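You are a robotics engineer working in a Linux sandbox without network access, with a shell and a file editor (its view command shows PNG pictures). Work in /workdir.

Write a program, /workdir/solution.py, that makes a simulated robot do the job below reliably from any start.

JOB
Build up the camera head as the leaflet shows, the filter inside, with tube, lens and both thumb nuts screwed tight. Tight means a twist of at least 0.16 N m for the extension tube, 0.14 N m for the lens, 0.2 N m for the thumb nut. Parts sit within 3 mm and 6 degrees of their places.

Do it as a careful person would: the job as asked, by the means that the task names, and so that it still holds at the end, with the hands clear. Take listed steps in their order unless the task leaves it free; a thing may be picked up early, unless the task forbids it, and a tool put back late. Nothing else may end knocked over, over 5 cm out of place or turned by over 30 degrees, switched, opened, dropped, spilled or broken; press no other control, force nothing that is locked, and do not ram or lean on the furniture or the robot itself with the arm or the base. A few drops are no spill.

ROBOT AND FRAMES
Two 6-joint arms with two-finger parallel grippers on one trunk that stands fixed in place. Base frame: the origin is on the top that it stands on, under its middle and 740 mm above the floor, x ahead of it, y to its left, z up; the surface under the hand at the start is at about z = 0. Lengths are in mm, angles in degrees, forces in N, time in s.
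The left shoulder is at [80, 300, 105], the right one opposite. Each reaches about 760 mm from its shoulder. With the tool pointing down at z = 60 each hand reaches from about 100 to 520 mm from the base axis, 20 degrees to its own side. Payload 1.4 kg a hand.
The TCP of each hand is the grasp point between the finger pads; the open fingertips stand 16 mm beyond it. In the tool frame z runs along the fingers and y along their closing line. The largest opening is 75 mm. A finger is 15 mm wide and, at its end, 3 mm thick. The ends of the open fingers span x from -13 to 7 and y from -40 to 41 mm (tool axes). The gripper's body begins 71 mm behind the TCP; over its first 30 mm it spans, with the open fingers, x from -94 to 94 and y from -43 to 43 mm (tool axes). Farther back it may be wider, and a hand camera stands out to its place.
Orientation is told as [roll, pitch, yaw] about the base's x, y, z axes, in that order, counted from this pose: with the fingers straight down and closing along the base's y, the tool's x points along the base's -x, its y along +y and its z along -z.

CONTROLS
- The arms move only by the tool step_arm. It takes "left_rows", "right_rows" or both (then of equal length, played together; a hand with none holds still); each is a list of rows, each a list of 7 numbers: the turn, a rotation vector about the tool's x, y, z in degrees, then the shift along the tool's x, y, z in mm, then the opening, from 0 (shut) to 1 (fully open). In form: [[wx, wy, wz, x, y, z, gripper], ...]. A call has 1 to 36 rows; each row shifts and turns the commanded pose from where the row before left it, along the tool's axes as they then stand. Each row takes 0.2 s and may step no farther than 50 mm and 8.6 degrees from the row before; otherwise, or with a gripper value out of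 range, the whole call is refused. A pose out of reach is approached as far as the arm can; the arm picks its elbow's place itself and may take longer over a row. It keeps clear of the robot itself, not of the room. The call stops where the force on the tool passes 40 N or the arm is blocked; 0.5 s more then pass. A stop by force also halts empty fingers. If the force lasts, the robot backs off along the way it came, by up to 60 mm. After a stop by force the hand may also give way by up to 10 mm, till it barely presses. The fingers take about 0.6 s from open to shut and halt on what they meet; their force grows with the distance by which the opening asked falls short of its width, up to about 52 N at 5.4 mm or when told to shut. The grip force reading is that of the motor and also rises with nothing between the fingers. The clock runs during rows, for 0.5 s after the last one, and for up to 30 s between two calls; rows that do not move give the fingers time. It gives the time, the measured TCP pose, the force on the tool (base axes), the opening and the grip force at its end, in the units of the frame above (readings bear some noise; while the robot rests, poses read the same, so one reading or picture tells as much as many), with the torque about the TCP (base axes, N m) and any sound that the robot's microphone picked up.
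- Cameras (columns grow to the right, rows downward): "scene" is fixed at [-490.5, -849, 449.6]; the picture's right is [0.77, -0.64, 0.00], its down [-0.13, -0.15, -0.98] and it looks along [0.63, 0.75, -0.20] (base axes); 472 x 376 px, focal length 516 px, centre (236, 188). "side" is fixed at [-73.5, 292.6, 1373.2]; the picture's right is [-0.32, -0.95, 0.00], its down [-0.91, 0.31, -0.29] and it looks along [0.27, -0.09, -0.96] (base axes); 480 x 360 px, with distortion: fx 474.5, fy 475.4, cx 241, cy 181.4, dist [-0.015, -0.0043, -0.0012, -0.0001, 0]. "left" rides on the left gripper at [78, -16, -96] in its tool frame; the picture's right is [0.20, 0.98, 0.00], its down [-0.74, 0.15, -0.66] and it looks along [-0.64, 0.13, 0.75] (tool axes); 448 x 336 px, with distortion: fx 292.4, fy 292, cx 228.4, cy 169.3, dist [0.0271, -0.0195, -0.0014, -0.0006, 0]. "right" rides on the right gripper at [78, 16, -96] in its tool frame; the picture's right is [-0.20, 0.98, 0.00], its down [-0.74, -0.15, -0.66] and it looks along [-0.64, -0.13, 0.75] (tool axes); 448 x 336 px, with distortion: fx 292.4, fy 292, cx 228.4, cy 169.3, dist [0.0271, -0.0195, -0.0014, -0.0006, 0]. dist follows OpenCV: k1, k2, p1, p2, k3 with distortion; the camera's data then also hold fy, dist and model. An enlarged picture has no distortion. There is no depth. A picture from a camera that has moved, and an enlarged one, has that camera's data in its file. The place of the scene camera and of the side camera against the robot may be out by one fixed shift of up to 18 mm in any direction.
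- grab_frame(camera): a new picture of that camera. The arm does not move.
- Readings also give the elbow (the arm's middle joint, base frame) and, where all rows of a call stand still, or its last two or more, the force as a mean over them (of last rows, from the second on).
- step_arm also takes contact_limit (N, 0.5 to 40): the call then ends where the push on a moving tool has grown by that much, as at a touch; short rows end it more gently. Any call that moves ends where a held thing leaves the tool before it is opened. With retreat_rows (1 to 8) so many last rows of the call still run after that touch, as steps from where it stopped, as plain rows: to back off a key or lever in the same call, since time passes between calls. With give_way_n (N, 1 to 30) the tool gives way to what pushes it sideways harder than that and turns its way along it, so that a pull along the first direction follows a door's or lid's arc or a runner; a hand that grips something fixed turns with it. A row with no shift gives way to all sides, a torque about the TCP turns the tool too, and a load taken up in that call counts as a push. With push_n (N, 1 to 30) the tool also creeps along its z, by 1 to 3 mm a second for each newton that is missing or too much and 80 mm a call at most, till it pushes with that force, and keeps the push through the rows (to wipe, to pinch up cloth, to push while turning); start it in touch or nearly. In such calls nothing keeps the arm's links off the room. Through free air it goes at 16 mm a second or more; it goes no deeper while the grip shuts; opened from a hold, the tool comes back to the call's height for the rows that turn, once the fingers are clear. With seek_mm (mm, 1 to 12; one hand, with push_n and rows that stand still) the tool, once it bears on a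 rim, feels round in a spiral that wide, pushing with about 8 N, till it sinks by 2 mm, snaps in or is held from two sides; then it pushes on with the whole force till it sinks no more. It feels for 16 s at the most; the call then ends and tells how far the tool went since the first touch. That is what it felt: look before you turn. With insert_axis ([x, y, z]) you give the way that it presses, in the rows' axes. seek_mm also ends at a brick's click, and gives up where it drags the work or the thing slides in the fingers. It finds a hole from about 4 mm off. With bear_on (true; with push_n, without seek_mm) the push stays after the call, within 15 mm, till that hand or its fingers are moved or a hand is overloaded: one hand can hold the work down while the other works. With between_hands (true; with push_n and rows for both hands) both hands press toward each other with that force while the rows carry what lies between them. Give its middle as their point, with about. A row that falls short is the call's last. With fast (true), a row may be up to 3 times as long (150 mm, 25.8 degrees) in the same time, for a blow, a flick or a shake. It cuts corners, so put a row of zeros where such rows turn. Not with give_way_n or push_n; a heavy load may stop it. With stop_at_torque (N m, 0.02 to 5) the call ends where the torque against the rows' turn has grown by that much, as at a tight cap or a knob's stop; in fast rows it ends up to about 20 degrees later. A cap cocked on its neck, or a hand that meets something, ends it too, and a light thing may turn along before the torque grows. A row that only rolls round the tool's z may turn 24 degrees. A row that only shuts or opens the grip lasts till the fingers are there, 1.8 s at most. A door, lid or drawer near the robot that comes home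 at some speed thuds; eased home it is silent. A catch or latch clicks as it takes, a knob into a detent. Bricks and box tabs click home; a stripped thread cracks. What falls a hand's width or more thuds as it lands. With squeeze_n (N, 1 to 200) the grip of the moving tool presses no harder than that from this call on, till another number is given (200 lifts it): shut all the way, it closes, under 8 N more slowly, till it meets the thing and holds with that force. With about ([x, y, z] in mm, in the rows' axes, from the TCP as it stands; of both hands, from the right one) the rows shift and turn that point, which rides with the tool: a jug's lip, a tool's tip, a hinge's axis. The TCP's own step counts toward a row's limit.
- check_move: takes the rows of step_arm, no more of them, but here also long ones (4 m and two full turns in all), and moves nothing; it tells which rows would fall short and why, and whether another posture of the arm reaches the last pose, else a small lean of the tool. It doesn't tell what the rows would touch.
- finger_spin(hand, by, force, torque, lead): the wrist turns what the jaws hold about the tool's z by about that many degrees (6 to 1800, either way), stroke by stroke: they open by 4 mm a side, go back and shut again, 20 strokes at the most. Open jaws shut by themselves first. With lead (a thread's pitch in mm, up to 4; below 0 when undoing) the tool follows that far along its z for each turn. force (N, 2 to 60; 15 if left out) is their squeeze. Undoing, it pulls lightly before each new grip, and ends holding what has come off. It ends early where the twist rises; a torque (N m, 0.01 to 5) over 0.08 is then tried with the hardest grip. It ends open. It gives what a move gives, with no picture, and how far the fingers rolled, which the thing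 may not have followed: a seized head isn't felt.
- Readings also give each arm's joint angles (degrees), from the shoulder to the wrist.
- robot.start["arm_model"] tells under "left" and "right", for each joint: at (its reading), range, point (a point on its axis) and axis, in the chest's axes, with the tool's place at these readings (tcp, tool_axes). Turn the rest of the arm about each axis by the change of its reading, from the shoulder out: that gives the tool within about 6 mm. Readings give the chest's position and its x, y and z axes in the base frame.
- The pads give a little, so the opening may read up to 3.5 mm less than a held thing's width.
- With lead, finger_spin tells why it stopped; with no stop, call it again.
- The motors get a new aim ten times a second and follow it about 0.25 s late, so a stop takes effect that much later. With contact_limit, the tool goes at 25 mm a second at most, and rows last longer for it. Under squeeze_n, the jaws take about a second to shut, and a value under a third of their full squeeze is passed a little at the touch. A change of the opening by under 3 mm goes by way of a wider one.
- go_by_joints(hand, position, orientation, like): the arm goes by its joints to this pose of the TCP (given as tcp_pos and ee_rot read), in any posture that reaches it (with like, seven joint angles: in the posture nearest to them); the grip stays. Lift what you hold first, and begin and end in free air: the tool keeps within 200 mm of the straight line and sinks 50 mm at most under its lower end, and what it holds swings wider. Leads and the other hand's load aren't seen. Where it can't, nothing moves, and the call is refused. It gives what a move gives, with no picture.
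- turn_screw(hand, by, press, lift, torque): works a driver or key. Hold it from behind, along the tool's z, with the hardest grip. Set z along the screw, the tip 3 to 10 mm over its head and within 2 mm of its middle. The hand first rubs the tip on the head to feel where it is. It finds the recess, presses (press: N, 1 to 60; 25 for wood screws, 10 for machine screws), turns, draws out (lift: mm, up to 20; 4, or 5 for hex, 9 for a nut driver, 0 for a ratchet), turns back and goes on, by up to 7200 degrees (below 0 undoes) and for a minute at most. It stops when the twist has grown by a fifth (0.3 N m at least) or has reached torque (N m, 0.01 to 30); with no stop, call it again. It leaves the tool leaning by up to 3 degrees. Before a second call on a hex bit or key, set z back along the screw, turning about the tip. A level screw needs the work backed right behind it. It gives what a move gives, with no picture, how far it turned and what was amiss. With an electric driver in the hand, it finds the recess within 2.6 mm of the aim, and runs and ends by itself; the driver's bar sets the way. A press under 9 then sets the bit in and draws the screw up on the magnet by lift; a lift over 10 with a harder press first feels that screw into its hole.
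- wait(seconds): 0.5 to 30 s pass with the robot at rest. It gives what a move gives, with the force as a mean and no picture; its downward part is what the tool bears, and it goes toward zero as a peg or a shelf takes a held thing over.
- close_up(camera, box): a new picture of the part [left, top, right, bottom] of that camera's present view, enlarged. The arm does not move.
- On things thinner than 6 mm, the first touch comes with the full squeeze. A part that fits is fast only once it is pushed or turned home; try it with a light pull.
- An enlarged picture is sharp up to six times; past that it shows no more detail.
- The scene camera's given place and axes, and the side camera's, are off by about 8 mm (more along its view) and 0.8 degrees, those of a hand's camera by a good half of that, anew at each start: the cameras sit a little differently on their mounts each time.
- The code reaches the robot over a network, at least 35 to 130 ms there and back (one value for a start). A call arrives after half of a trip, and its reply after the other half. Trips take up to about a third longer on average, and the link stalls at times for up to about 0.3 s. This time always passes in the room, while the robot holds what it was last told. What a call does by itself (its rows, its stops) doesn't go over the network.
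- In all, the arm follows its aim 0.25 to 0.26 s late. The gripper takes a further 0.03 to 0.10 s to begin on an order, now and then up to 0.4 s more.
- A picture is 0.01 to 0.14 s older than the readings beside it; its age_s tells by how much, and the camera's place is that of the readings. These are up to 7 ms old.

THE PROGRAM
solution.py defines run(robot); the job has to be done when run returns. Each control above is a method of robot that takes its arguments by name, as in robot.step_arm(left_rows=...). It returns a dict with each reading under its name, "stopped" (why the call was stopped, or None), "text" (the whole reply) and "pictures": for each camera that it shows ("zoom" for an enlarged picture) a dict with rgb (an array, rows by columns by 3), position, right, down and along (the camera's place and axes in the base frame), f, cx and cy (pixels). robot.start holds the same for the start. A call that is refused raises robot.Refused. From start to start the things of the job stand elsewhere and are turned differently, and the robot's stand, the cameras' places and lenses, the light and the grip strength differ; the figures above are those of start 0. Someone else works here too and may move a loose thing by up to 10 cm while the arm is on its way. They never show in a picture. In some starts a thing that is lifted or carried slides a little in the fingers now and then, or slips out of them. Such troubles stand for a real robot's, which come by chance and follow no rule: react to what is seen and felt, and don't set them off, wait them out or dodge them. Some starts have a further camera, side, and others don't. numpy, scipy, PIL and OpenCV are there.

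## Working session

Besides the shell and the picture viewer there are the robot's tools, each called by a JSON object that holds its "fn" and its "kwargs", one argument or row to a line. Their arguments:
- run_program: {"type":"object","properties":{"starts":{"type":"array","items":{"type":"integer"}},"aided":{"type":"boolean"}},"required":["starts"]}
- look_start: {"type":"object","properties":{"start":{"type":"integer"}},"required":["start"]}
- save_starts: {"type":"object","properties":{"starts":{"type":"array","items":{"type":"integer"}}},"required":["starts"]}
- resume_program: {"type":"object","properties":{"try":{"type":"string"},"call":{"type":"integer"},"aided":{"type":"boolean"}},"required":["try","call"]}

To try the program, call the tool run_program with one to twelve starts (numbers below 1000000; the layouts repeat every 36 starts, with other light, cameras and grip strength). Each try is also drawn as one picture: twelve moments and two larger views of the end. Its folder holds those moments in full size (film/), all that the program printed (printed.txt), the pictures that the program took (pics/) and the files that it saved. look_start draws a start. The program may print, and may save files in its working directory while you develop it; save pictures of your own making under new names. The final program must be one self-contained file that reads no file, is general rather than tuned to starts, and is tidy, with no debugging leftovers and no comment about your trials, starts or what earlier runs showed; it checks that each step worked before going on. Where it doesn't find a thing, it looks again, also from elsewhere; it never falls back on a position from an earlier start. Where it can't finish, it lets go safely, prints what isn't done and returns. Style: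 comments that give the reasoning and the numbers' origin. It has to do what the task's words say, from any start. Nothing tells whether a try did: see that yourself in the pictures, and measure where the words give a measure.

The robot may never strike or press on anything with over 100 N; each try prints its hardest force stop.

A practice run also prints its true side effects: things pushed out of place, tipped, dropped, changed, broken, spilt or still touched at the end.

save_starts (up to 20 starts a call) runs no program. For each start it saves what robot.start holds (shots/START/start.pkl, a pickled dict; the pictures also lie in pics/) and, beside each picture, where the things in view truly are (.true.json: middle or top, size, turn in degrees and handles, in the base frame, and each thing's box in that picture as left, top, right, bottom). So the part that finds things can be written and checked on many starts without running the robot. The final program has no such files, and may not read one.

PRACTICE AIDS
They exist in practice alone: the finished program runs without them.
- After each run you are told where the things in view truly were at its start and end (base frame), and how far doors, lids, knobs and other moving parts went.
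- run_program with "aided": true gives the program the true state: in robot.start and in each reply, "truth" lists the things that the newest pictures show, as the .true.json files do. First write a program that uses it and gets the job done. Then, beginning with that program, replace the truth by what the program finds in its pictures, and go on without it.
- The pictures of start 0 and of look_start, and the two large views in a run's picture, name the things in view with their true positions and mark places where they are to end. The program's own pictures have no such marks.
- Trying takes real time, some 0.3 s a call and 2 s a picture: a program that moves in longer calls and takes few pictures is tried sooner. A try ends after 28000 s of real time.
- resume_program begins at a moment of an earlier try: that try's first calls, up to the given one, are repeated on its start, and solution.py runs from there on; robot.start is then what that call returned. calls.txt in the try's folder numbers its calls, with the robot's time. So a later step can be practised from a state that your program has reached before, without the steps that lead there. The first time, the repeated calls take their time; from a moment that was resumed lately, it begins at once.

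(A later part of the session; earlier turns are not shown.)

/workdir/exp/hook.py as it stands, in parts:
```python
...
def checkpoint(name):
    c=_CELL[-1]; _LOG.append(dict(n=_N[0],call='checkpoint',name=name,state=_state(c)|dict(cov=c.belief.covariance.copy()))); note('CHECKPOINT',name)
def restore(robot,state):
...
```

{"fn": "resume_program", "kwargs": {
  "try": "019_start4",
  "call": 209,
  "aided": true
}}

```text
start 4: the program ran to its end; ended at 496 s after 128 calls; force stops 0; side effects: none; picture: runs/020_start4/film.png
truly, at the start (base frame, mm): red filter middle [412.0, 111.0, 5.0], turned 2.0 degrees; ring light middle [267.0, -212.0, 8.0], turned -176.0 degrees; spacer middle [201.0, 26.0, 28.0], turned -71.0 degrees; spacer middle [442.0, -102.0, 28.0], turned 16.0 degrees; extension tube middle [189.0, -131.0, 9.0], turned -55.0 degrees; lens middle [230.0, -37.0, 19.0], turned -106.0 degrees; thumb nut middle [326.0, 2.0, 8.0], turned 114.0 degrees; thumb nut middle [291.0, -392.0, 8.0], turned -132.0 degrees; light rest middle [360.0, -320.0, 6.0], turned -90.0 degrees; optics board middle [320.0, 120.0, 11.0], turned -90.0 degrees; box of nitrile gloves middle [640.0, 430.0, 33.0], turned -86.0 degrees; leaflet middle [608.0, -24.0, 133.0], turned -84.0 degrees
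truly, at the end (base frame, mm): red filter middle [320.0, -100.0, 59.0], turned 1.0 degrees; ring light middle [267.0, -212.0, 8.0], turned -176.0 degrees; spacer middle [201.0, 26.0, 28.0], turned -71.0 degrees; spacer middle [442.0, -102.0, 28.0], turned 16.0 degrees; extension tube middle [320.0, -100.0, 65.0], turned 105.0 degrees; lens middle [230.0, -37.0, 19.0], turned -106.0 degrees; thumb nut middle [326.0, 2.0, 8.0], turned 114.0 degrees; thumb nut middle [291.0, -392.0, 8.0], turned -132.0 degrees; light rest middle [360.0, -320.0, 6.0], turned -90.0 degrees; optics board middle [320.0, 120.0, 11.0], turned -90.0 degrees; leaflet middle [608.0, -24.0, 133.0], turned -84.0 degrees
[337 496s] end real 115.84 cpu 0.56
```

```bash
cd /workdir && grep " X " runs/020_start4/notes.txt | sed -E 's/^\[[0-9]+ [0-9]+s\] X //' | paste -sd'|'
```

```text
{'name': 'extension tube', 'centre': [320.0, -100.0, 65.0], 'size': [43.0, 43.0, 17.0], 'yaw': -174.0, 'tilt': 0, 'foot_top_z': [56.0, 73.0]} 324.18|light 127.00 337.42 -0.08|open 127.00 337.82|hard 127.00 366.35|2 -0.20 127.00 0.14|4 1.30 126.00 0.16|6 3.30 124.00 0.19|8 5.70 121.00 0.19|10 7.50 120.00 0.22|12 9.40 118.00 0.23|14 11.40 116.00 0.30|16 13.50 114.00 0.31|18 15.80 111.00 0.31|20 17.10 110.00 0.38|22 19.10 108.00 0.37|24 21.10 106.00 0.38|26 21.90 105.00 0.84|24 21.80 105.00 0.41|22 21.70 105.00 -0.02|20 21.00 106.00 -0.35|18 19.50 107.00 -0.33|16 17.60 109.00 -0.35|14 15.30 111.00 -0.26|12 13.40 113.00 -0.34|10 11.30 115.00 -0.31|8 9.00 118.00 -0.25|6 7.40 119.00 -0.24|4 4.80 122.00 -0.20|2 2.80 124.00 -0.23|0 0.30 126.00 -0.15|-2 -1.80 128.00 -0.11|-4 -3.70 130.00 -0.11|-6 -5.70 132.00 -0.09|-8 -7.20 134.00 -0.08|-10 -9.80 136.00 -0.06|-12 -11.90 138.00 -0.07|-14 -14.20 141.00 -0.05|-16 -15.60 142.00 -0.08|-18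 -18.10 145.00 0.01|-16 -17.90 144.00 0.11|-14 -16.40 143.00 0.07|-12 -14.30 141.00 0.06|-10 -12.40 139.00 0.05|-8 -10.20 137.00 0.03|-6 -8.00 135.00 0.00|-4 -6.20 133.00 0.09|-2 -4.10 131.00 0.10|0 -2.10 129.00 0.11|2 0.10 127.00 0.19|4 2.10 125.00 0.05|6 3.90 123.00 0.21|8 6.10 121.00 0.15|10 7.50 119.00 0.22|12 9.90 117.00 0.24|14 11.90 115.00 0.26|16 13.30 113.00 0.33|18 15.70 111.00 0.34|20 17.70 109.00 0.34|22 19.00 108.00 0.41|24 21.20 106.00 0.36|26 21.80 105.00 0.86|{'name': 'extension tube', 'centre': [320.0, -100.0, 65.0], 'size': [43.0, 43.0, 17.0], 'yaw': 105.0, 'tilt': 0, 'foot_top_z': [56.0, 73.0]}
```

```bash
cd /workdir && f(){ grep -E "STROKE|HEIGHT|STOPPED|TROUBLE|CHECKPOINT (snug|tight|set|done)" runs/$1/notes.txt | sed -E 's/^\[([0-9]+) [0-9]+s\] */\1 /; s/ +/ /g; s/ pad.*//; s/STOPPED.*/STOP/' | awk -v a=$2 '$1>=a' | sed -E 's/^[0-9]+ STROKE [0-9.]+ [0-9.]+ turned ([-0-9]+)\.[0-9]+ tz ([-0-9.]+) gap ([0-9.]+).*/\1,\2/; s/HEIGHT/H/' | paste -sd' '; }; f 019_start5 250; echo; f 019_start3 335; echo; f 019_start8 280; grep -E "CHECKPOINT" runs/019_start3/notes.txt | paste -sd' ' | sed 's/CHECKPOINT//g'
```

```text
250 CHECKPOINT done 1 281 CHECKPOINT set 2 281 STROKES left 10 310.00 150.00 159,0.09 159,0.06 292 H [0.33 0.32 2.05] 159,0.04 159,0.04 298 H [-0.39 0.88 1.31] 159,0.07 159,0.09 304 H [-0.01 0.41 0.51] 306 STOP 109,-0.10 308 H [-0.15 0.5 0.18] 309 CHECKPOINT snug lens 18,0.27 315 STOP 0,-0.01 319 STOP 17,-0.23 321 H [-0.25 0.14 -0.12] 322 CHECKPOINT snug lens 17,0.49 328 STOP 0,0.04 332 STOP 1,-0.09 334 H [-0.56 0.85 -0.15] 335 CHECKPOINT snug lens 17,0.46 341 STOP -0,0.05 345 STOP 1,-0.09 347 H [-0.58 0.7 -0.24] 348 CHECKPOINT snug lens 15,0.73 354 STOP -0,0.06 358 STOP 1,-0.05 360 H [-0.36 0.39 -0.09] 361 CHECKPOINT snug lens 14,0.85 367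 STOP 0,-0.05 371 STOP 0,-0.03 373 H [ 0.13 0.51 -0.29] 374 CHECKPOINT snug lens 17,0.47 380 STOP 0,0.03 384 STOP 0,-0.05 386 H [ 0.01 0.3 -0.19] 387 CHECKPOINT snug lens 17,0.41 393 STOP 0,0.00 397 STOP 0,-0.05 399 H [-0.1 0.29 0.06] 400 CHECKPOINT snug lens 17,0.35 406 STOP 0,-0.02 410 STOP 1,-0.06 412 H [-0.17 0.35 -0.25] 413 CHECKPOINT snug lens 17,0.43 419 STOP 0,0.04 423 STOP 1,-0.08 425 H [-0.21 0.39 0.09] 426 CHECKPOINT snug lens 428 STOP -0,0.04 16,0.53 436 STOP 1,-0.06 438 H [ 0.1 0.13 -0.16] 439 CHECKPOINT snug lens 441 STOP -0,0.09 445 STOP -0,0.03

373 CHECKPOINT set 3 373 CHECKPOINT done 3 424 CHECKPOINT set 4 424 CHECKPOINT done 4 455 CHECKPOINT set 5 455 CHECKPOINT done 5 488 CHECKPOINT set 6 488 STROKES right 20 380.00 252.00 128,0.05 127,0.09 499 H [-0.01 0.05 5.4 ] 127,0.06 127,0.03 505 H [-0.13 -0.09 4.66] 127,0.00 128,0.08 511 H [-0.09 0.02 4.13] 127,0.06 127,0.05 517 H [-0.18 -0.36 3.45] 127,0.07 127,0.04 523 H [-0.14 -0.31 2.59] 127,0.05 127,0.04 529 H [-0.07 -0.33 2.3 ] 127,0.05 127,0.07 535 H [-0.5 -0.5 0.95] 127,0.11 127,0.02 541 H [ 0. -0.21 0.39] 543 STOP 121,-0.09 545 H [-0.54 -0.38 0.37] 546 CHECKPOINT snug thumb nut 548 STOP 9,-0.04 552 STOP 0,-0.02

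319 CHECKPOINT set 3 319 CHECKPOINT done 3 363 CHECKPOINT set 4 363 CHECKPOINT done 4 396 CHECKPOINT set 5 396 CHECKPOINT done 5 427 CHECKPOINT set 6 427 STROKES left 15 316.00 156.00 159,0.08 159,0.06 438 H [-0.4 0.17 5.75] 159,0.07 159,0.05 444 H [-0.19 -0.03 4.58] 159,0.05 159,0.09 450 H [-0.31 0.02 3.52] 159,0.06 159,0.07 456 H [-0.39 0.09 2.7 ] 159,0.07 159,0.05 462 H [-0.09 0.1 1.9 ] 159,0.08 159,0.07 468 H [-0.06 -0.08 0.81] 159,0.04 472 STOP 93,-0.04 474 H [-0.28 0.15 0.65] 475 CHECKPOINT snug thumb nut 17,0.28 481 STOP 0,0.02 485 STOP 2,-0.10 487 H [-0.11 -0.36 0.51] 488 CHECKPOINT snug thumb nut 490 STOP 14,-0.01 494 STOP 0,-0.02
[63 136s]  mapped [95 192s]  found [128 238s]  offered filter [137 249s]  set 0 [137 249s]  done 0 [161 291s]  offered extension tube [169 301s]  set 1 [223 456s]  snug extension tube [236 485s]  snug extension tube [244 501s]  tight extension tube [245 503s]  done 1 [285 561s]  offered lens [293 572s]  set 2 [323 696s]  snug lens [331 717s]  tight lens [332 719s]  done 2 [358 760s]  offered spacer [373 785s]  set 3 [373 785s]  done 3 [408 834s]  offered spacer [424 859s]  set 4 [424 859s]  done 4 [444 894s]  offered ring light [455 909s]  set 5 [455 909s]  done 5 [478 947s]  offered thumb nut [488 961s]  set 6 [546 1200s]  snug thumb nut
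```

```bash
cd /workdir && cat src/f_see.py
```

```text
from e_hand import *  #DEV
from dataclasses import dataclass


# ----------------------------------------------------------------------------
# Looking with the hand cameras.
# ----------------------------------------------------------------------------
@dataclass(frozen=True, eq=False)
class Kind:
    name: str
    shape: Shape
    hues: tuple          # range of its colour's hue in degrees; None for black
    width: float         # between the jaws
    grip_height: float   # of the pads on it


RED_FILTER = Kind("filter", FILTER, (-30, 9), 24.5, 8.7)
EXTENSION_TUBE = Kind("extension tube", TUBE, (30, 66), 44, 12)
CAMERA_LENS = Kind("lens", LENS, None, 32.5, 24)
ORANGE_SPACER = Kind("spacer", SPACER, (7, 30), 15, 42)
RING_LIGHT = Kind("ring light", LIGHT, None, 57.5, 9)
THUMB_NUT = Kind("thumb nut", NUT, None, 25, 11)

FULL_SIZE, FULL_FOCAL, FULL_CENTRE = np.array([448, 336]), 292.0, np.array([228.0, 169.0])
MAP_STEP = 4.0
MAP = np.stack(np.meshgrid(np.arange(-160, 840, MAP_STEP), np.arange(-760, 780, MAP_STEP)), axis=-1)


class View(Picture):
    """A picture of a hand's camera, enlarged to some points with a border (mm) round them."""

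    def __init__(self, hand, points=None, border=0.0):
        self.hand, self.q, self.belief = hand, hand.q, hand.belief
        self.gripper, self.arms = gripper_shape(hand.gap), hand.bodies()[:2] + hand.other.bodies()
        middle = half = FULL_SIZE / 2
        if points is not None:
            seen = apply(inv(self.camera), points)
            pixels = np.clip(seen[:, :2] / np.maximum(seen[:, 2:], 20) * FULL_FOCAL + FULL_CENTRE, 0, FULL_SIZE)
            extent = np.ptp(pixels, axis=0) + 2 * border * FULL_FOCAL / max(seen[:, 2].mean(), 20)
            half = half * np.clip((extent / FULL_SIZE).max(), 1 / 6, 1)
            middle = np.clip((pixels.min(0) + pixels.max(0)) / 2, half, FULL_SIZE - half)
        box = np.r_[middle - half, middle + half].round().astype(int).tolist()
        super().__init__(hand.cell.call("close_up", camera=hand.name, box=box)["pictures"]["zoom"])

    @property
    def camera(self):
        return self.belief.camera(self.hand.name, self.q)

    def screens(self, ignore):
        """All that can stand in the way of a view, but for the things to ignore."""
        own = Thing(self.gripper, self.belief.tool(self.hand.name, self.q))
        return [own] + self.arms + [thing for thing in self.hand.cell.things if thing not in ignore]

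    def hider(self, thing):
        camera = self.camera
        screens = [(other.shape, inv(other.pose) @ camera) for other in self.screens([thing])]
        return lambda points: np.any([shape.hides(apply(T, points), T[:3, 3], 0.6) for shape, T in screens], axis=0)

    def silhouette(self, things, grow=0):
        mask, to_camera = np.zeros(self.rgb.shape[:2], np.uint8), inv(self.camera)
        for thing in things:
            for piece in thing.shape.pieces:
                points = apply(to_camera @ thing.pose, piece)
                if points[:, 2].min() < 20:   # partly behind the camera: keep what is in front
                    points = np.linspace(points[:, None], points, 12).reshape(-1, 3)
                    points = points[points[:, 2] > 20]
                if len(points):
                    cv2.fillConvexPoly(mask, cv2.convexHull(self.project(points).round().astype(np.int32)), 1)
        return cv2.dilate(mask, np.ones((2 * grow + 1,) * 2, np.uint8)) > 0

    def measure(self, thing, doubt, poses=None, tries=3, level=False, slide=0):
        """Fits a thing that lies within doubt (mm) of its pose, or of one of those given.

        With level, it keeps its height and tilt. Across the view it may be farther off by slide (mm).
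        """
        to_camera, guesses, prior = inv(self.camera), [], None
        for pose in to_camera @ np.array([thing.pose] if poses is None else poses):
            middle = apply(pose, thing.shape.middle)
            distance = np.linalg.norm(middle)
            step = 5 * distance / (thing.shape.reach * self.f)   # share of the distance that makes 5 pixels of size
            n = 0 if level else min(int(doubt / distance / step + 0.5), 3)
            guesses += [shifted(pose, middle * step * k) for k in range(-n, n + 1)]
        if level:
            axes = np.kron(np.eye(2), to_camera[:3, :3])
            prior = to_camera @ thing.pose, axes @ np.diag(np.array([0.1, 0.1, 100, 100, 100, 0.5]) ** -2) @ axes.T
        reach = min((doubt + slide) * self.f / distance, 170)
        return search(thing.shape, self, guesses, reach, self.hider(thing), prior, tries)

    @cached_property
    def blueness(self):
        return (self.smooth[..., 2] - self.smooth[..., 0]) / (self.smooth.sum(axis=2) + 30)

    @cached_property
    def bench(self):
        """Where the blue bench top shows."""
        blue = self.blueness > max(0.5 * np.percentile(self.blueness, 90), 0.05)
        return cv2.morphologyEx(blue.astype(np.uint8), cv2.MORPH_OPEN, np.ones((7, 7), np.uint8)) > 0   # not blue print

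    def coloured(self, kind):
        """Where the picture has the colour of that kind of part."""
        hue, saturation, value = np.moveaxis(cv2.cvtColor(self.smooth / 255, cv2.COLOR_RGB2HSV), -1, 0)
        if kind.hues is None:
            return value < 0.55 * np.percentile(value[self.bench] if self.bench.any() else value, 70)
        return (wrap(hue) > kind.hues[0]) & (wrap(hue) < kind.hues[1]) & (saturation > 0.36) & (value > 0.08)

    def on_map(self, mask, height, blind):
        """A mask laid on the level plane at that height: 1 in it, -1 outside, 0 where blind or out of view."""
        points = apply(inv(self.camera), np.insert(MAP, 2, height, axis=-1).reshape(-1, 3))
        pixels = self.project(points).clip(-99, 999).reshape(MAP.shape).astype(np.float32)
        return cv2.remap(np.where(blind, 0, 2 * mask - 1).astype(np.float32), pixels, None, cv2.INTER_LINEAR)


def peaks(score, count, apart):
    """The highest places of a map, at least apart (mm) from each other, as (score, row, column)."""
    score, found = score.astype(np.float32), []
    for _ in range(count):
        _, best, _, at = cv2.minMaxLoc(score)
        found.append((best, *at[::-1]))
        cv2.circle(score, at, int(apart / MAP_STEP), -9, -1)
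    return found


def likely_poses(covered, shape, height, yaws, count):
    """Level poses at which the shape's cut at that height covers the bench and leaves it bare all round."""
    n = int((shape.reach + 14) / MAP_STEP)
    grid = np.insert(np.stack(np.meshgrid(*[np.arange(-n, n + 1) * MAP_STEP] * 2), axis=-1), 2, height, axis=-1)
    scores = []
    for yaw in yaws:
        distance = shape.distance(grid @ about(2, yaw))
        inside, border = distance < 0, (distance > 2) & (distance < 14)
        scores.append(cv2.filter2D(covered, -1, inside / inside.sum() - border / border.sum(), borderType=cv2.BORDER_CONSTANT))
    scores = np.array(scores)
    return [(score, frame(about(2, yaws[scores[:, row, column].argmax()]), (*MAP[row, column], 0)))
            for score, row, column in peaks(scores.max(axis=0), count, 30)]


def find_view(hand, points, cost, distances, ignore=(), room=25):
    """The posture of least cost from which the hand's camera sees the points, and that cost.

    cost(q, way) is given the postures and the directions from the points to the camera.
    """
    mount, target = hand.belief.pose((hand.name, "mount")), np.mean(points, axis=0)
    sight = mount[:3, :3] @ unit([0, -0.25, 1])   # above the fingers in the picture
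    pitch, nod, roll, distance = np.array(list(product(range(-10, 111, 12), range(-45, 46, 15), range(-105, 106, 15), distances))).T
    R = about(2, heading(target - FOOT[hand.name])) @ about(1, -pitch) @ about(0, nod) @ about(2, roll) @ TOOL_DOWN
    q = hand.postures(frame(R, target - R @ mount[:3, 3] - distance[:, None] * (R @ sight)))
    usable = (hand.margin(q) > 6) & (q[:, 1] > -50) & (q[:, 2] > 35) & (q[:, 2] < 150)
    q, way, distance = q[usable], -(R @ sight)[usable], distance[usable]
    costs = cost(q, way) + 0.002 * distance + 0.003 * abs(q - hand.q).sum(axis=1) if len(q) else []
    screens = [thing for thing in hand.cell.things + hand.other.bodies() if thing not in ignore]
    for batch in np.array_split(np.argsort(costs), len(q) // 30 + 1):
        for i in batch[hand.clearance(q[batch], WIDEST) > room] if len(batch) else ():
            eye = target + distance[i] * way[i]
            hidden = [s.shape.hides(apply(inv(s.pose), points), apply(inv(s.pose), eye)) for s in screens]
            if np.any(hidden, axis=0).mean() < 0.2:
                return q[i], costs[i]
    return None, np.inf


def elevation(way):
    return np.degrees(np.arcsin(way[..., 2]))


def sight_fingers(hand):
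    """Learns how the camera sits on the hand from the open fingers."""
    def predict():
        return inv(hand.belief.pose((hand.name, "mount")))

    view = View(hand)
    expected, slopes = hand.belief.slopes(predict)
    prior = expected, inv(4 * slopes @ hand.belief.covariance @ slopes.T)
    fit = search(view.gripper, view, [shifted(expected, z * UP) for z in range(-12, 13, 4)], 45, prior=prior)
    return fit.score > 0.55 and hand.belief.learn(predict, fit)


def learn_base(view, fit):
    return fit.score > 0.66 and fit.count > 60 and view.belief.learn(lambda: inv(view.camera) @ view.belief.pose("base"), fit)


def sight_base(hand, doubt=4.0):
    """Learns where the hand is from the camera base, as far as it is in view."""
    base = hand.cell.base
    view = View(hand, apply(base.pose, BASE.corners), doubt + 2)
    poses = [base.pose @ frame(about(2, 3 * k)) for k in range(-int(doubt / 15), int(doubt / 15) + 1)]
    if not learn_base(view, view.measure(base, doubt, poses)):
        return False
    hand.cell.refresh()
    return True


class Survey:
    """Finds the things on the bench."""

    def __init__(self, cell):
        self.cell, self.views = cell, []

    def sweep(self, offset):
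        """New pictures of the whole bench, from a posture near the perch. Shut fingers hide least."""
        self.views = []
        for hand in self.cell.hands:
            hand.opening = 2
            for swing in (-35, 0, 35, 70):
                hand.travel(np.r_[swing, PERCH[1:]] + offset)
                self.views.append(View(hand))
            hand.opening = WIDEST
            hand.park()

    def find_base(self):
        cell, guesses = self.cell, []
        for view in self.views:
            covered = view.on_map(~view.bench, PLATE_TOP, view.silhouette(view.screens(()), 3))
            guesses += [(*guess, view) for guess in likely_poses(covered, BASE, PLATE_TOP - 1, range(0, 180, 10), 3)]
        for _, pose, view in sorted(guesses, key=lambda guess: -guess[0]):
            poses = [pose @ frame(about(2, yaw)) for yaw in range(-12, 13, 4)]
            fit = view.measure(Thing(BASE, pose), 40, poses, tries=5)
            if fit.score > 0.66 and fit.count > 60:
                seen = view.camera @ fit.pose
                upright = frame(about(2, heading(seen[:3, 0])), apply(seen, BASE.middle) * (1, 1, 0))
                cell.belief.restart("base", upright, [0.01, 0.01, 10, 40, 40, 0.01])
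                cell.base = Thing(BASE, cell.belief.pose("base"))
                cell.things.append(cell.base)
                return True
        return False

    def calibrate(self, hand, count=7):
        """Looks at the base with the wrist in postures that differ as much as they can."""
        done, points = [hand.q], apply(self.cell.base.pose, [(x, 0, 70) for x in (-60, -30, 0, 30, 60)])

        def cost(q, way):
            unlike = np.linalg.norm((q[:, None] - done) * (1.2, 1.5, 1.2, 1, 1, 0.4), axis=-1).min(axis=1)
            return -0.03 * unlike + 0.05 * np.maximum(40 - elevation(way), 0)

        good = 0
        while good < count and len(done) <= 2 * count:
            q, _ = find_view(hand, points, cost, (220, 300, 400, 500), [self.cell.base], room=30)
            if q is None:
                break
            hand.travel(q)
            done.append(q)
            good += sight_base(hand, 45 / (1 + good))
        hand.park()
        return good >= count

    def find_outlined(self, shape, height, yaws, kind=None):
        """Finds a large thing by the patch of bench that it covers, and checks it by its edges."""
        known = [thing for thing in self.cell.things if kind and thing.shape in (BOARD, REST)]
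        maps = np.array([view.on_map(~view.bench, height, view.silhouette(view.screens(known), 2)) for view in self.views])
        covered = maps.sum(axis=0) / (abs(maps).sum(axis=0) + 0.3)
        best, best_score = None, 0.5
        for _, pose in likely_poses(covered, shape, height, yaws, 4):
            thing, fits = Thing(shape, pose, kind), []
            counts = [len(outline(shape, inv(v.camera) @ pose, v, v.hider(thing))[0]) for v in self.views]
            for view in [self.views[i] for i in np.argsort(counts)[::-1][:3] if counts[i] > 20]:
                fits.append(view.measure(thing, 14, level=kind is None, slide=height))
                if fits[-1].score > 0.6:
                    thing.pose = view.camera @ fits[-1].pose
            score = sum(fit.score * fit.count for fit in fits) / (sum(fit.count for fit in fits) + 10)
            if score > best_score:
                best, best_score = thing, score
        return best

    def map_bench(self):
        self.cell.unmapped.clear()
        for shape, height in ((LEAFLET, 4), (BOARD, 5), (REST, 5), (CARTON, 30)):
            thing = self.find_outlined(shape, height, range(-160, -20, 3) if shape is LEAFLET else range(0, 180, 5))
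            if thing:
                self.cell.things.append(thing)

    def likely_places(self, kind, ignore=()):
        """Where the pictures show a small patch of that kind's colour, the likeliest first."""
        height, ignore = kind.shape.middle[2], [*ignore, *(t for t in self.cell.things if t.shape is BOARD)]
        maps = np.array([view.on_map(view.coloured(kind), height, view.silhouette(view.screens(ignore), 3)) for view in self.views])
        share = maps.clip(0, 1).sum(axis=0) / (abs(maps).sum(axis=0) + 0.5)
        bare = np.array([view.on_map(view.bench, 0, False) for view in self.views]).max(axis=0) > 0.5
        on_bench = cv2.morphologyEx(bare.astype(np.uint8), cv2.MORPH_CLOSE, np.ones((41, 41), np.uint8))
        in_reach = np.min([np.linalg.norm(MAP - foot[:2], axis=-1) for foot in FOOT.values()], axis=0) < 660
        size = max(kind.width / 3, 6) / MAP_STEP
        score = on_bench * in_reach * (cv2.GaussianBlur(share, (0, 0), size) - 1.3 * cv2.GaussianBlur(share, (0, 0), 10))
        return [np.r_[MAP[row, column], height] for value, row, column in peaks(score, 8, 32) if value > 0.05]

    def approach(self, place, ignore=()):
        """Brings a hand's camera to where it sees a place closely, and gives that hand."""
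        def cost(_, way):
            return abs(elevation(way) - 52) / 15

        points = place + np.array(list(product((-12, 12), (-12, 12), (-3, 8))))
        for hand in sorted(self.cell.hands, key=lambda hand: np.linalg.norm(place - FOOT[hand.name])):
            hand.other.park()
            q, _ = find_view(hand, points, cost, (220, 280, 350), ignore)
            if q is not None:
                hand.opening = WIDEST
                hand.travel(q)
                return hand
        return None

    def find(self, kind):
        """Looks closely at the places where the pictures suggest a part of that kind, till one is there."""
        if not self.views:
            return None
        if kind is RING_LIGHT:
            rough = self.find_outlined(LIGHT, 9, range(0, 180, 5), RING_LIGHT)
            places = [rough.middle] if rough else []
        else:
            places = self.likely_places(kind)[:5]
        for place in places:
            hand = self.approach(place)
            part = hand and recognise(hand, kind, place)
            if part:
                self.cell.things.append(part)
                return part
        return None

    def confirm(self, part):
        """Whether a part is still about where it was last seen."""
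        near = [thing for thing in self.cell.things if thing.distance(part.middle) < 12]
        hand = self.approach(part.middle, near)
        return hand is not None and sight_part(hand, part, 12)


def resting_poses(kind, place):
    """The ways a part can lie at a place, in groups: upright, leaning, upside down, on its side."""
    def put(R):
        lowest = apply(frame(R), kind.shape.corners)[:, 2].min()
        return frame(R, np.r_[(place - R @ kind.shape.middle)[:2], 2 - lowest])

    if kind is RING_LIGHT:
        groups = [[about(2, a) @ about(1, tilt) for a in range(0, 180, 5) for tilt in tilts] for tilts in ([0], [-10, 10], [180])]
    else:
        groups = [[about(2, a) @ about(0, tilt) for a in range(0, 360, step)]
                  for tilt, step in ((0, 360), (16, 45), (180, 360), (90, 12))]
    return [[put(R) for R in group] for group in groups]


def convincing(view, kind, fit):
    """Whether a fit has that kind's edges and colour."""
    thing = Thing(kind.shape, view.camera @ fit.pose, kind)
    patch = view.silhouette([thing]) & ~view.silhouette(view.screens(view.hand.cell.things))
    colour = ~view.bench if kind is RING_LIGHT else view.coloured(kind)
    return fit.score > 0.5 and fit.count > 30 and patch.any() and colour[patch].mean() > 0.35


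def recognise(hand, kind, place, spread=30):
    """The part of that kind that the hand's camera shows near a place, however it lies."""
    cell, view = hand.cell, View(hand, [place], spread + kind.shape.reach)

    def best_of(kind):
        found = [(0, None)]
        for poses in resting_poses(kind, place):
            fit = view.measure(Thing(kind.shape, frame(p=place)), 3, poses, slide=spread + 15)
            thing = Thing(kind.shape, view.camera @ fit.pose, kind)
            corners = apply(thing.pose, kind.shape.corners)
            under = [other.shape.corners[:, 2].max() for other in cell.things
                     if other.shape in (BASE, BOARD, REST, LIGHT) and other.distance(corners).min() < 6]
            borne = -9 < corners[:, 2].min() < max(under, default=0) + 8
            taken = any(other.kind and other.distance(thing.middle) < 3 for other in cell.things)
            if borne and not taken and fit.score > 0.6 and convincing(view, kind, fit):
                # The fit that explains most edges wins; upside down, being rare, has to win clearly.
                found.append(((fit.score - 0.45) * fit.count * (0.7 if thing.pose[2, 2] < -0.7 else 1), thing))
        return max(found, key=lambda item: item[0])

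    merit, thing = best_of(kind)
    # The lens's glass is as large and nearly as dark as a nut, so the two have to compete.
    if merit < 10 or kind is THUMB_NUT and best_of(CAMERA_LENS)[0] > merit or not sight_part(hand, thing, 6):
        return None
    if kind is ORANGE_SPACER and thing.pose[2, 2] < 0:   # both its ends are alike
        thing.pose = thing.pose @ turned_about(frame(), about(0, 180), kind.shape.middle)
    return thing


def sight_part(hand, thing, doubt):
    """Measures a loose part anew; False if it is not within doubt (mm) of where it was."""
    view = View(hand, apply(thing.pose, thing.shape.corners), doubt + 2)
    fit = view.measure(thing, doubt)
    if not convincing(view, thing.kind, fit):
        return False
    thing.pose = view.camera @ fit.pose
    return True
```

```bash
cd /workdir && cat ed.py && cat src/c_shapes.py && cat t22.py && cat off.py | head -60
```

```text
def rep(f,*pairs):
    p=f if '/' in f else __import__('glob').glob(f'/workdir/src/{f}_*.py')[0]
    s=open(p).read()
    for a,b in zip(pairs[::2],pairs[1::2]):
        if isinstance(a,tuple):
            assert s.count(a[0])==1,(s.count(a[0]),a[0]); i=s.index(a[0]); j=s.index(a[1],i+1) if a[1] else len(s); s=s[:i]+b+s[j:]
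        else:
            assert s.count(a)==1,(s.count(a),a); s=s.replace(a,b)
    open(p,'w').write(s)
from b_edges import *  #DEV
from functools import lru_cache


# ----------------------------------------------------------------------------
# Shapes. All sizes were measured in enlarged pictures of the hand cameras.
# ----------------------------------------------------------------------------
def rectangle(x0, y0, x1, y1, *heights):
    corners = [(x0, y0), (x1, y0), (x1, y1), (x0, y1)]
    return [[(*corners[i - 1], z), (*corners[i], z)] for z in heights for i in range(4)]


def centred(*rows):
    return [(0, 0, *row) for row in rows]


def at_studs(*rows):
    return [(side * STUD_X, 0, *row) for side in (-1, 1) for row in rows]


STUD_X, STUD_TOP, PLATE_TOP, MOUNT_TOP = 56.0, 131.2, 51.0, 61.7
BASE = Shape(rounds=at_studs((0, 2.95, PLATE_TOP, 130.2))
             + centred((12.7, 17.7, PLATE_TOP, 60.8), (13.7, 17.7, 60.8, MOUNT_TOP), (0, 41.9, 0, 5)),
             blocks=[(-67.8, -21.75, 46.8, 67.8, 21.75, PLATE_TOP), (-22, -17, 5, 22, 17, 46.8)],
             circles=at_studs((1.9, STUD_TOP), (2.95, 118.6))
             + centred((17.7, MOUNT_TOP), (12.7, 60.8), (17.7, PLATE_TOP), (41.9, 5)),
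             sides=at_studs((2.95, 53, 128.9)), lines=rectangle(-67.8, -21.75, 67.8, 21.75, PLATE_TOP, 46.8))
FILTER = Shape(rounds=centred((10.2, 12.2, 4.5, 9), (0, 12.2, 0.4, 4.5)),
               circles=centred((12.25, 8.95), (10.15, 9.05), (12.27, 0.55)), sides=centred((12.25, 1, 8.4)))
TUBE = Shape(rounds=centred((13.7, 22.1, 16, 17), (12.7, 22.1, 6, 16), (18, 22.1, 0, 6)),
             circles=centred((22.15, 17), (12.7, 16), (12.75, 5.8), (22.28, 0), (18.2, 0)), sides=centred((22.45, 0.5, 16.5)))
LENS = Shape(rounds=centred((0, 12.4, 0, 4.7), (0, 15.8, 4.7, 31.5), (12.4, 15.8, 31.5, 35.4), (15.5, 16.1, 35.4, 37.4)),
             circles=centred((16.1, 37.4), (12.4, 35.4), (12.4, 31.5), (16.25, 19.9), (16.25, 18.25), (15.8, 4.7), (12.4, 0)),
             sides=centred((16.65, 8.8, 16.7), (16.65, 21.5, 30.1), (16.45, 32.2, 36.9)))
SPACER = Shape(rounds=centred((3.4, 7.45, 0.5, 55.3), (4.4, 7.45, 0, 55.8)),
               circles=centred((7.46, 55.8), (7.46, 0), (3.4, 55.3), (3.4, 0.5)), sides=centred((7.46, 0.5, 55.3)))
NUT = Shape(rounds=centred((3.55, 12.55, 4.7, 14.65), (3.55, 6.9, 0, 4.7)),
            circles=centred((12.55, 14.65), (3.55, 14.65), (12.65, 4.7), (6.9, 0), (3.55, 0)),
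            sides=centred((12.85, 5.2, 14.2), (6.9, 0.5, 4.7)))
LIGHT = Shape(rounds=centred((17, 28.8, 0, 15.6)),
              blocks=[(26, -10.9, 0, 67, 10.9, 9.8), (-67, -10.9, 0, -26, 10.9, 9.8)],
              circles=centred((27.45, 16.6), (18.4, 16.6), (28.85, 0)) + at_studs((3.45, 9.8)), sides=centred((28.85, 1, 14)),
              lines=[line for s in (-1, 1) for z in (0, 9.8) for line in rectangle(27 * s, -10.9, 67 * s, 10.9, z)[1:]])
# The board's two pegs are given for either way round, as its outline does not tell which.
BOARD = Shape(rounds=[(s * x, -30 * s, 0, 3.5, 6, 22) for x in (0, 50) for s in (-1, 1)],
              blocks=[(-85, -60, 0, 85, 60, 6)], lines=rectangle(-85, -60, 85, 60, 6))
REST = Shape(blocks=[(-48, -22, 0, -36, 22, 12), (36, -22, 0, 48, 22, 12), (-36, -6, 0, 36, 6, 6)],
             lines=rectangle(-48, -22, -36, 22, 0, 12) + rectangle(36, -22, 48, 22, 0, 12) + rectangle(-38, -6, 38, 6, 4))
LEAFLET = Shape(hulls=[[(x, y, z) for x in (-210, 210) for y, z in ((-97, 0), (97, 0), (50, 265), (42, 265))]],
                lines=[[(-210, -97, 0), (210, -97, 0)]] + [[(x, -97, 0), (x, 42, 265)] for x in (-210, 210)])
CARTON = Shape(blocks=[(-108, -61, 0, 108, 61, 66)], lines=rectangle(-108, -61, 108, 61, 0, 66))
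# The robot's pole and the feet of its arms, with the berth that the robot itself keeps from them.
POLE = Shape(rounds=centred((0, 60, 0, 70)),
             hulls=[[(x + back, y, z) for x in (-45, 45) for y in (-45, 45) for back, z in ((-10, 0), (-220, 700))]])
ARM_FOOT = Shape(rounds=centred((0, 80, 0, 160)), blocks=[(-45, -105, 0, 45, 105, 42)])
ARM_LINK = Shape(rounds=centred((0, 50, -40, 300)))

# Cuts through a finger: z, front x, back x, thickness, and how far the inner
# face stands back from the jaw's gap at the front and at the back.
FINGER_CUTS = np.array([(15.8, 6.1, -5.7, 2.9, -0.1, -0.1), (-9.9, 6.4, -28.0, 7.1, 0.45, 0.6),
                        (-26.1, 7.75, -42.4, 12.1, 1.2, 1.7), (-50.0, 8.0, -84.0, 22.0, 2.4, 2.4),
                        (-71.0, 9.0, -96.0, 28.0, 2.4, 2.4)])
FINGER_END = 16.0
WIDEST = 75.0


@lru_cache(maxsize=None)
def gripper_shape(gap):
    """The gripper as cameras see it, in the tool's frame."""
    hulls, lines = [], []
    for side in (-1, 1):
        cuts = [[(x, side * (gap / 2 + y), z) for x, y in ((front, a), (front, thick), (back, b), (back, 0.6 * thick))]
                for z, front, back, thick, a, b in FINGER_CUTS]
        hulls += [a + b for a, b in zip(cuts, cuts[1:])]
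        lines += [(cuts[k][i], cuts[k + 1][i]) for k in range(3) for i in range(3) if (k, i) != (2, 2)]
        lines += [(cuts[0][0], cuts[0][1]), (cuts[0][0], cuts[0][2])]
    return Shape(hulls=hulls, lines=lines, rounds=[(-44, 0, 0, 38, -245, -90)],
                 blocks=[(-94, -43, -92, 14, 43, -62)])


@lru_cache(maxsize=None)
def gripper_balls(hand, gap):
    """The gripper as balls (x, y, z, radius) in the tool's frame, for keeping clear of things."""
    balls = []
    for z in np.r_[FINGER_END, 12:-72:-5]:
        front, back, thick = (np.interp(-z, -FINGER_CUTS[:, 0], FINGER_CUTS[:, i]) for i in (1, 2, 3))
        r = thick / 2
        cut = [(x, r, r) for x in np.linspace(front - r, back + r, int((front - back) / max(4, r)) + 1)]
        cut += [(x, y, 1) for x in (front - 1, back + 1) for y in (1, thick - 1) if thick > 5]   # its corners
        balls += [(x, side * (gap / 2 + y), min(z, FINGER_END - r), r) for x, y, r in cut for side in (-1, 1)]
    balls += [(x, y, -81, 10) for x in range(-84, 7, 15) for y in range(-33, 34, 11)]
    balls += [(-44, 0, z, 40) for z in (-115, -145, -175, -205)]
    camera = np.array([82, 17 * MIRROR[hand], -100])
    balls += [(*camera, 22)] + [(*(camera + s * ((-15, 0, -125) - camera)), 9) for s in np.linspace(0.2, 0.9, 7)]
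    return np.array(balls)
from off import *
exec(open('exp/e11.py').read())
for r in ('014_start2','014_start9','014_start0'):
    cell=cell_at(logof(r),'found')
    for seat in seats():
        part=next(t for t in cell.things if t.kind is seat.kind);t=time.time()
        p=plan_next(cell,part,seat);print(r,seat.kind.name,p.hand.name,p.seat is seat,p.worth,p.end[:3,3],time.time()-t);notes()
        if seat.twist:
            t=time.time();print([(w,l,s is not None and (s[0],s[-1])) for w,l,s in (plan_strokes(h,part,seat) for h in cell.hands)],time.time()-t)
"""offline harness: everything of the dev build in this namespace"""
from dv import *
from see import runof,picof,draw
import re
for f in sorted(glob.glob('/workdir/src/[a-z]_*.py')):
    exec(compile(re.sub(r'from [a-z]_\w+ import \*.*','',open(f).read()),f,'exec'))
if 'run' not in globals(): run=None
exec(open('/workdir/exp/hook.py').read())
class Fake:
    Refused=RuntimeError
    def __init__(s): s.start=pickle.load(open('/workdir/shots/0/start.pkl','rb'))
    def close_up(s,**k): return {'pictures':{'zoom':s.next}}
def logof(r): return load(runof(r))
def cell_at(L,name=None,n=None):
    e=[e for e in L if 'state' in e and (e.get('name')==name if name else e['n']<=n)][-1]
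    return restore(Fake(),e['state'])
def view_of(cell,e):
    for h,(q,gap,*_) in zip(cell.hands,e['state']['hands']): h.q,h.gap=q,gap
    cell.robot.next=picof(e);_LOG.append({});_N[0]=e['n']
    return View(cell.hands[e['args']['camera']=='right'])
def shots(L): return {e['n']:e for e in L if e['call']=='close_up'}
def notes(clear=True):
    print('\n'.join(_TXT));_TXT.clear()
shape_name=_shape_name
TXT=_TXT
```

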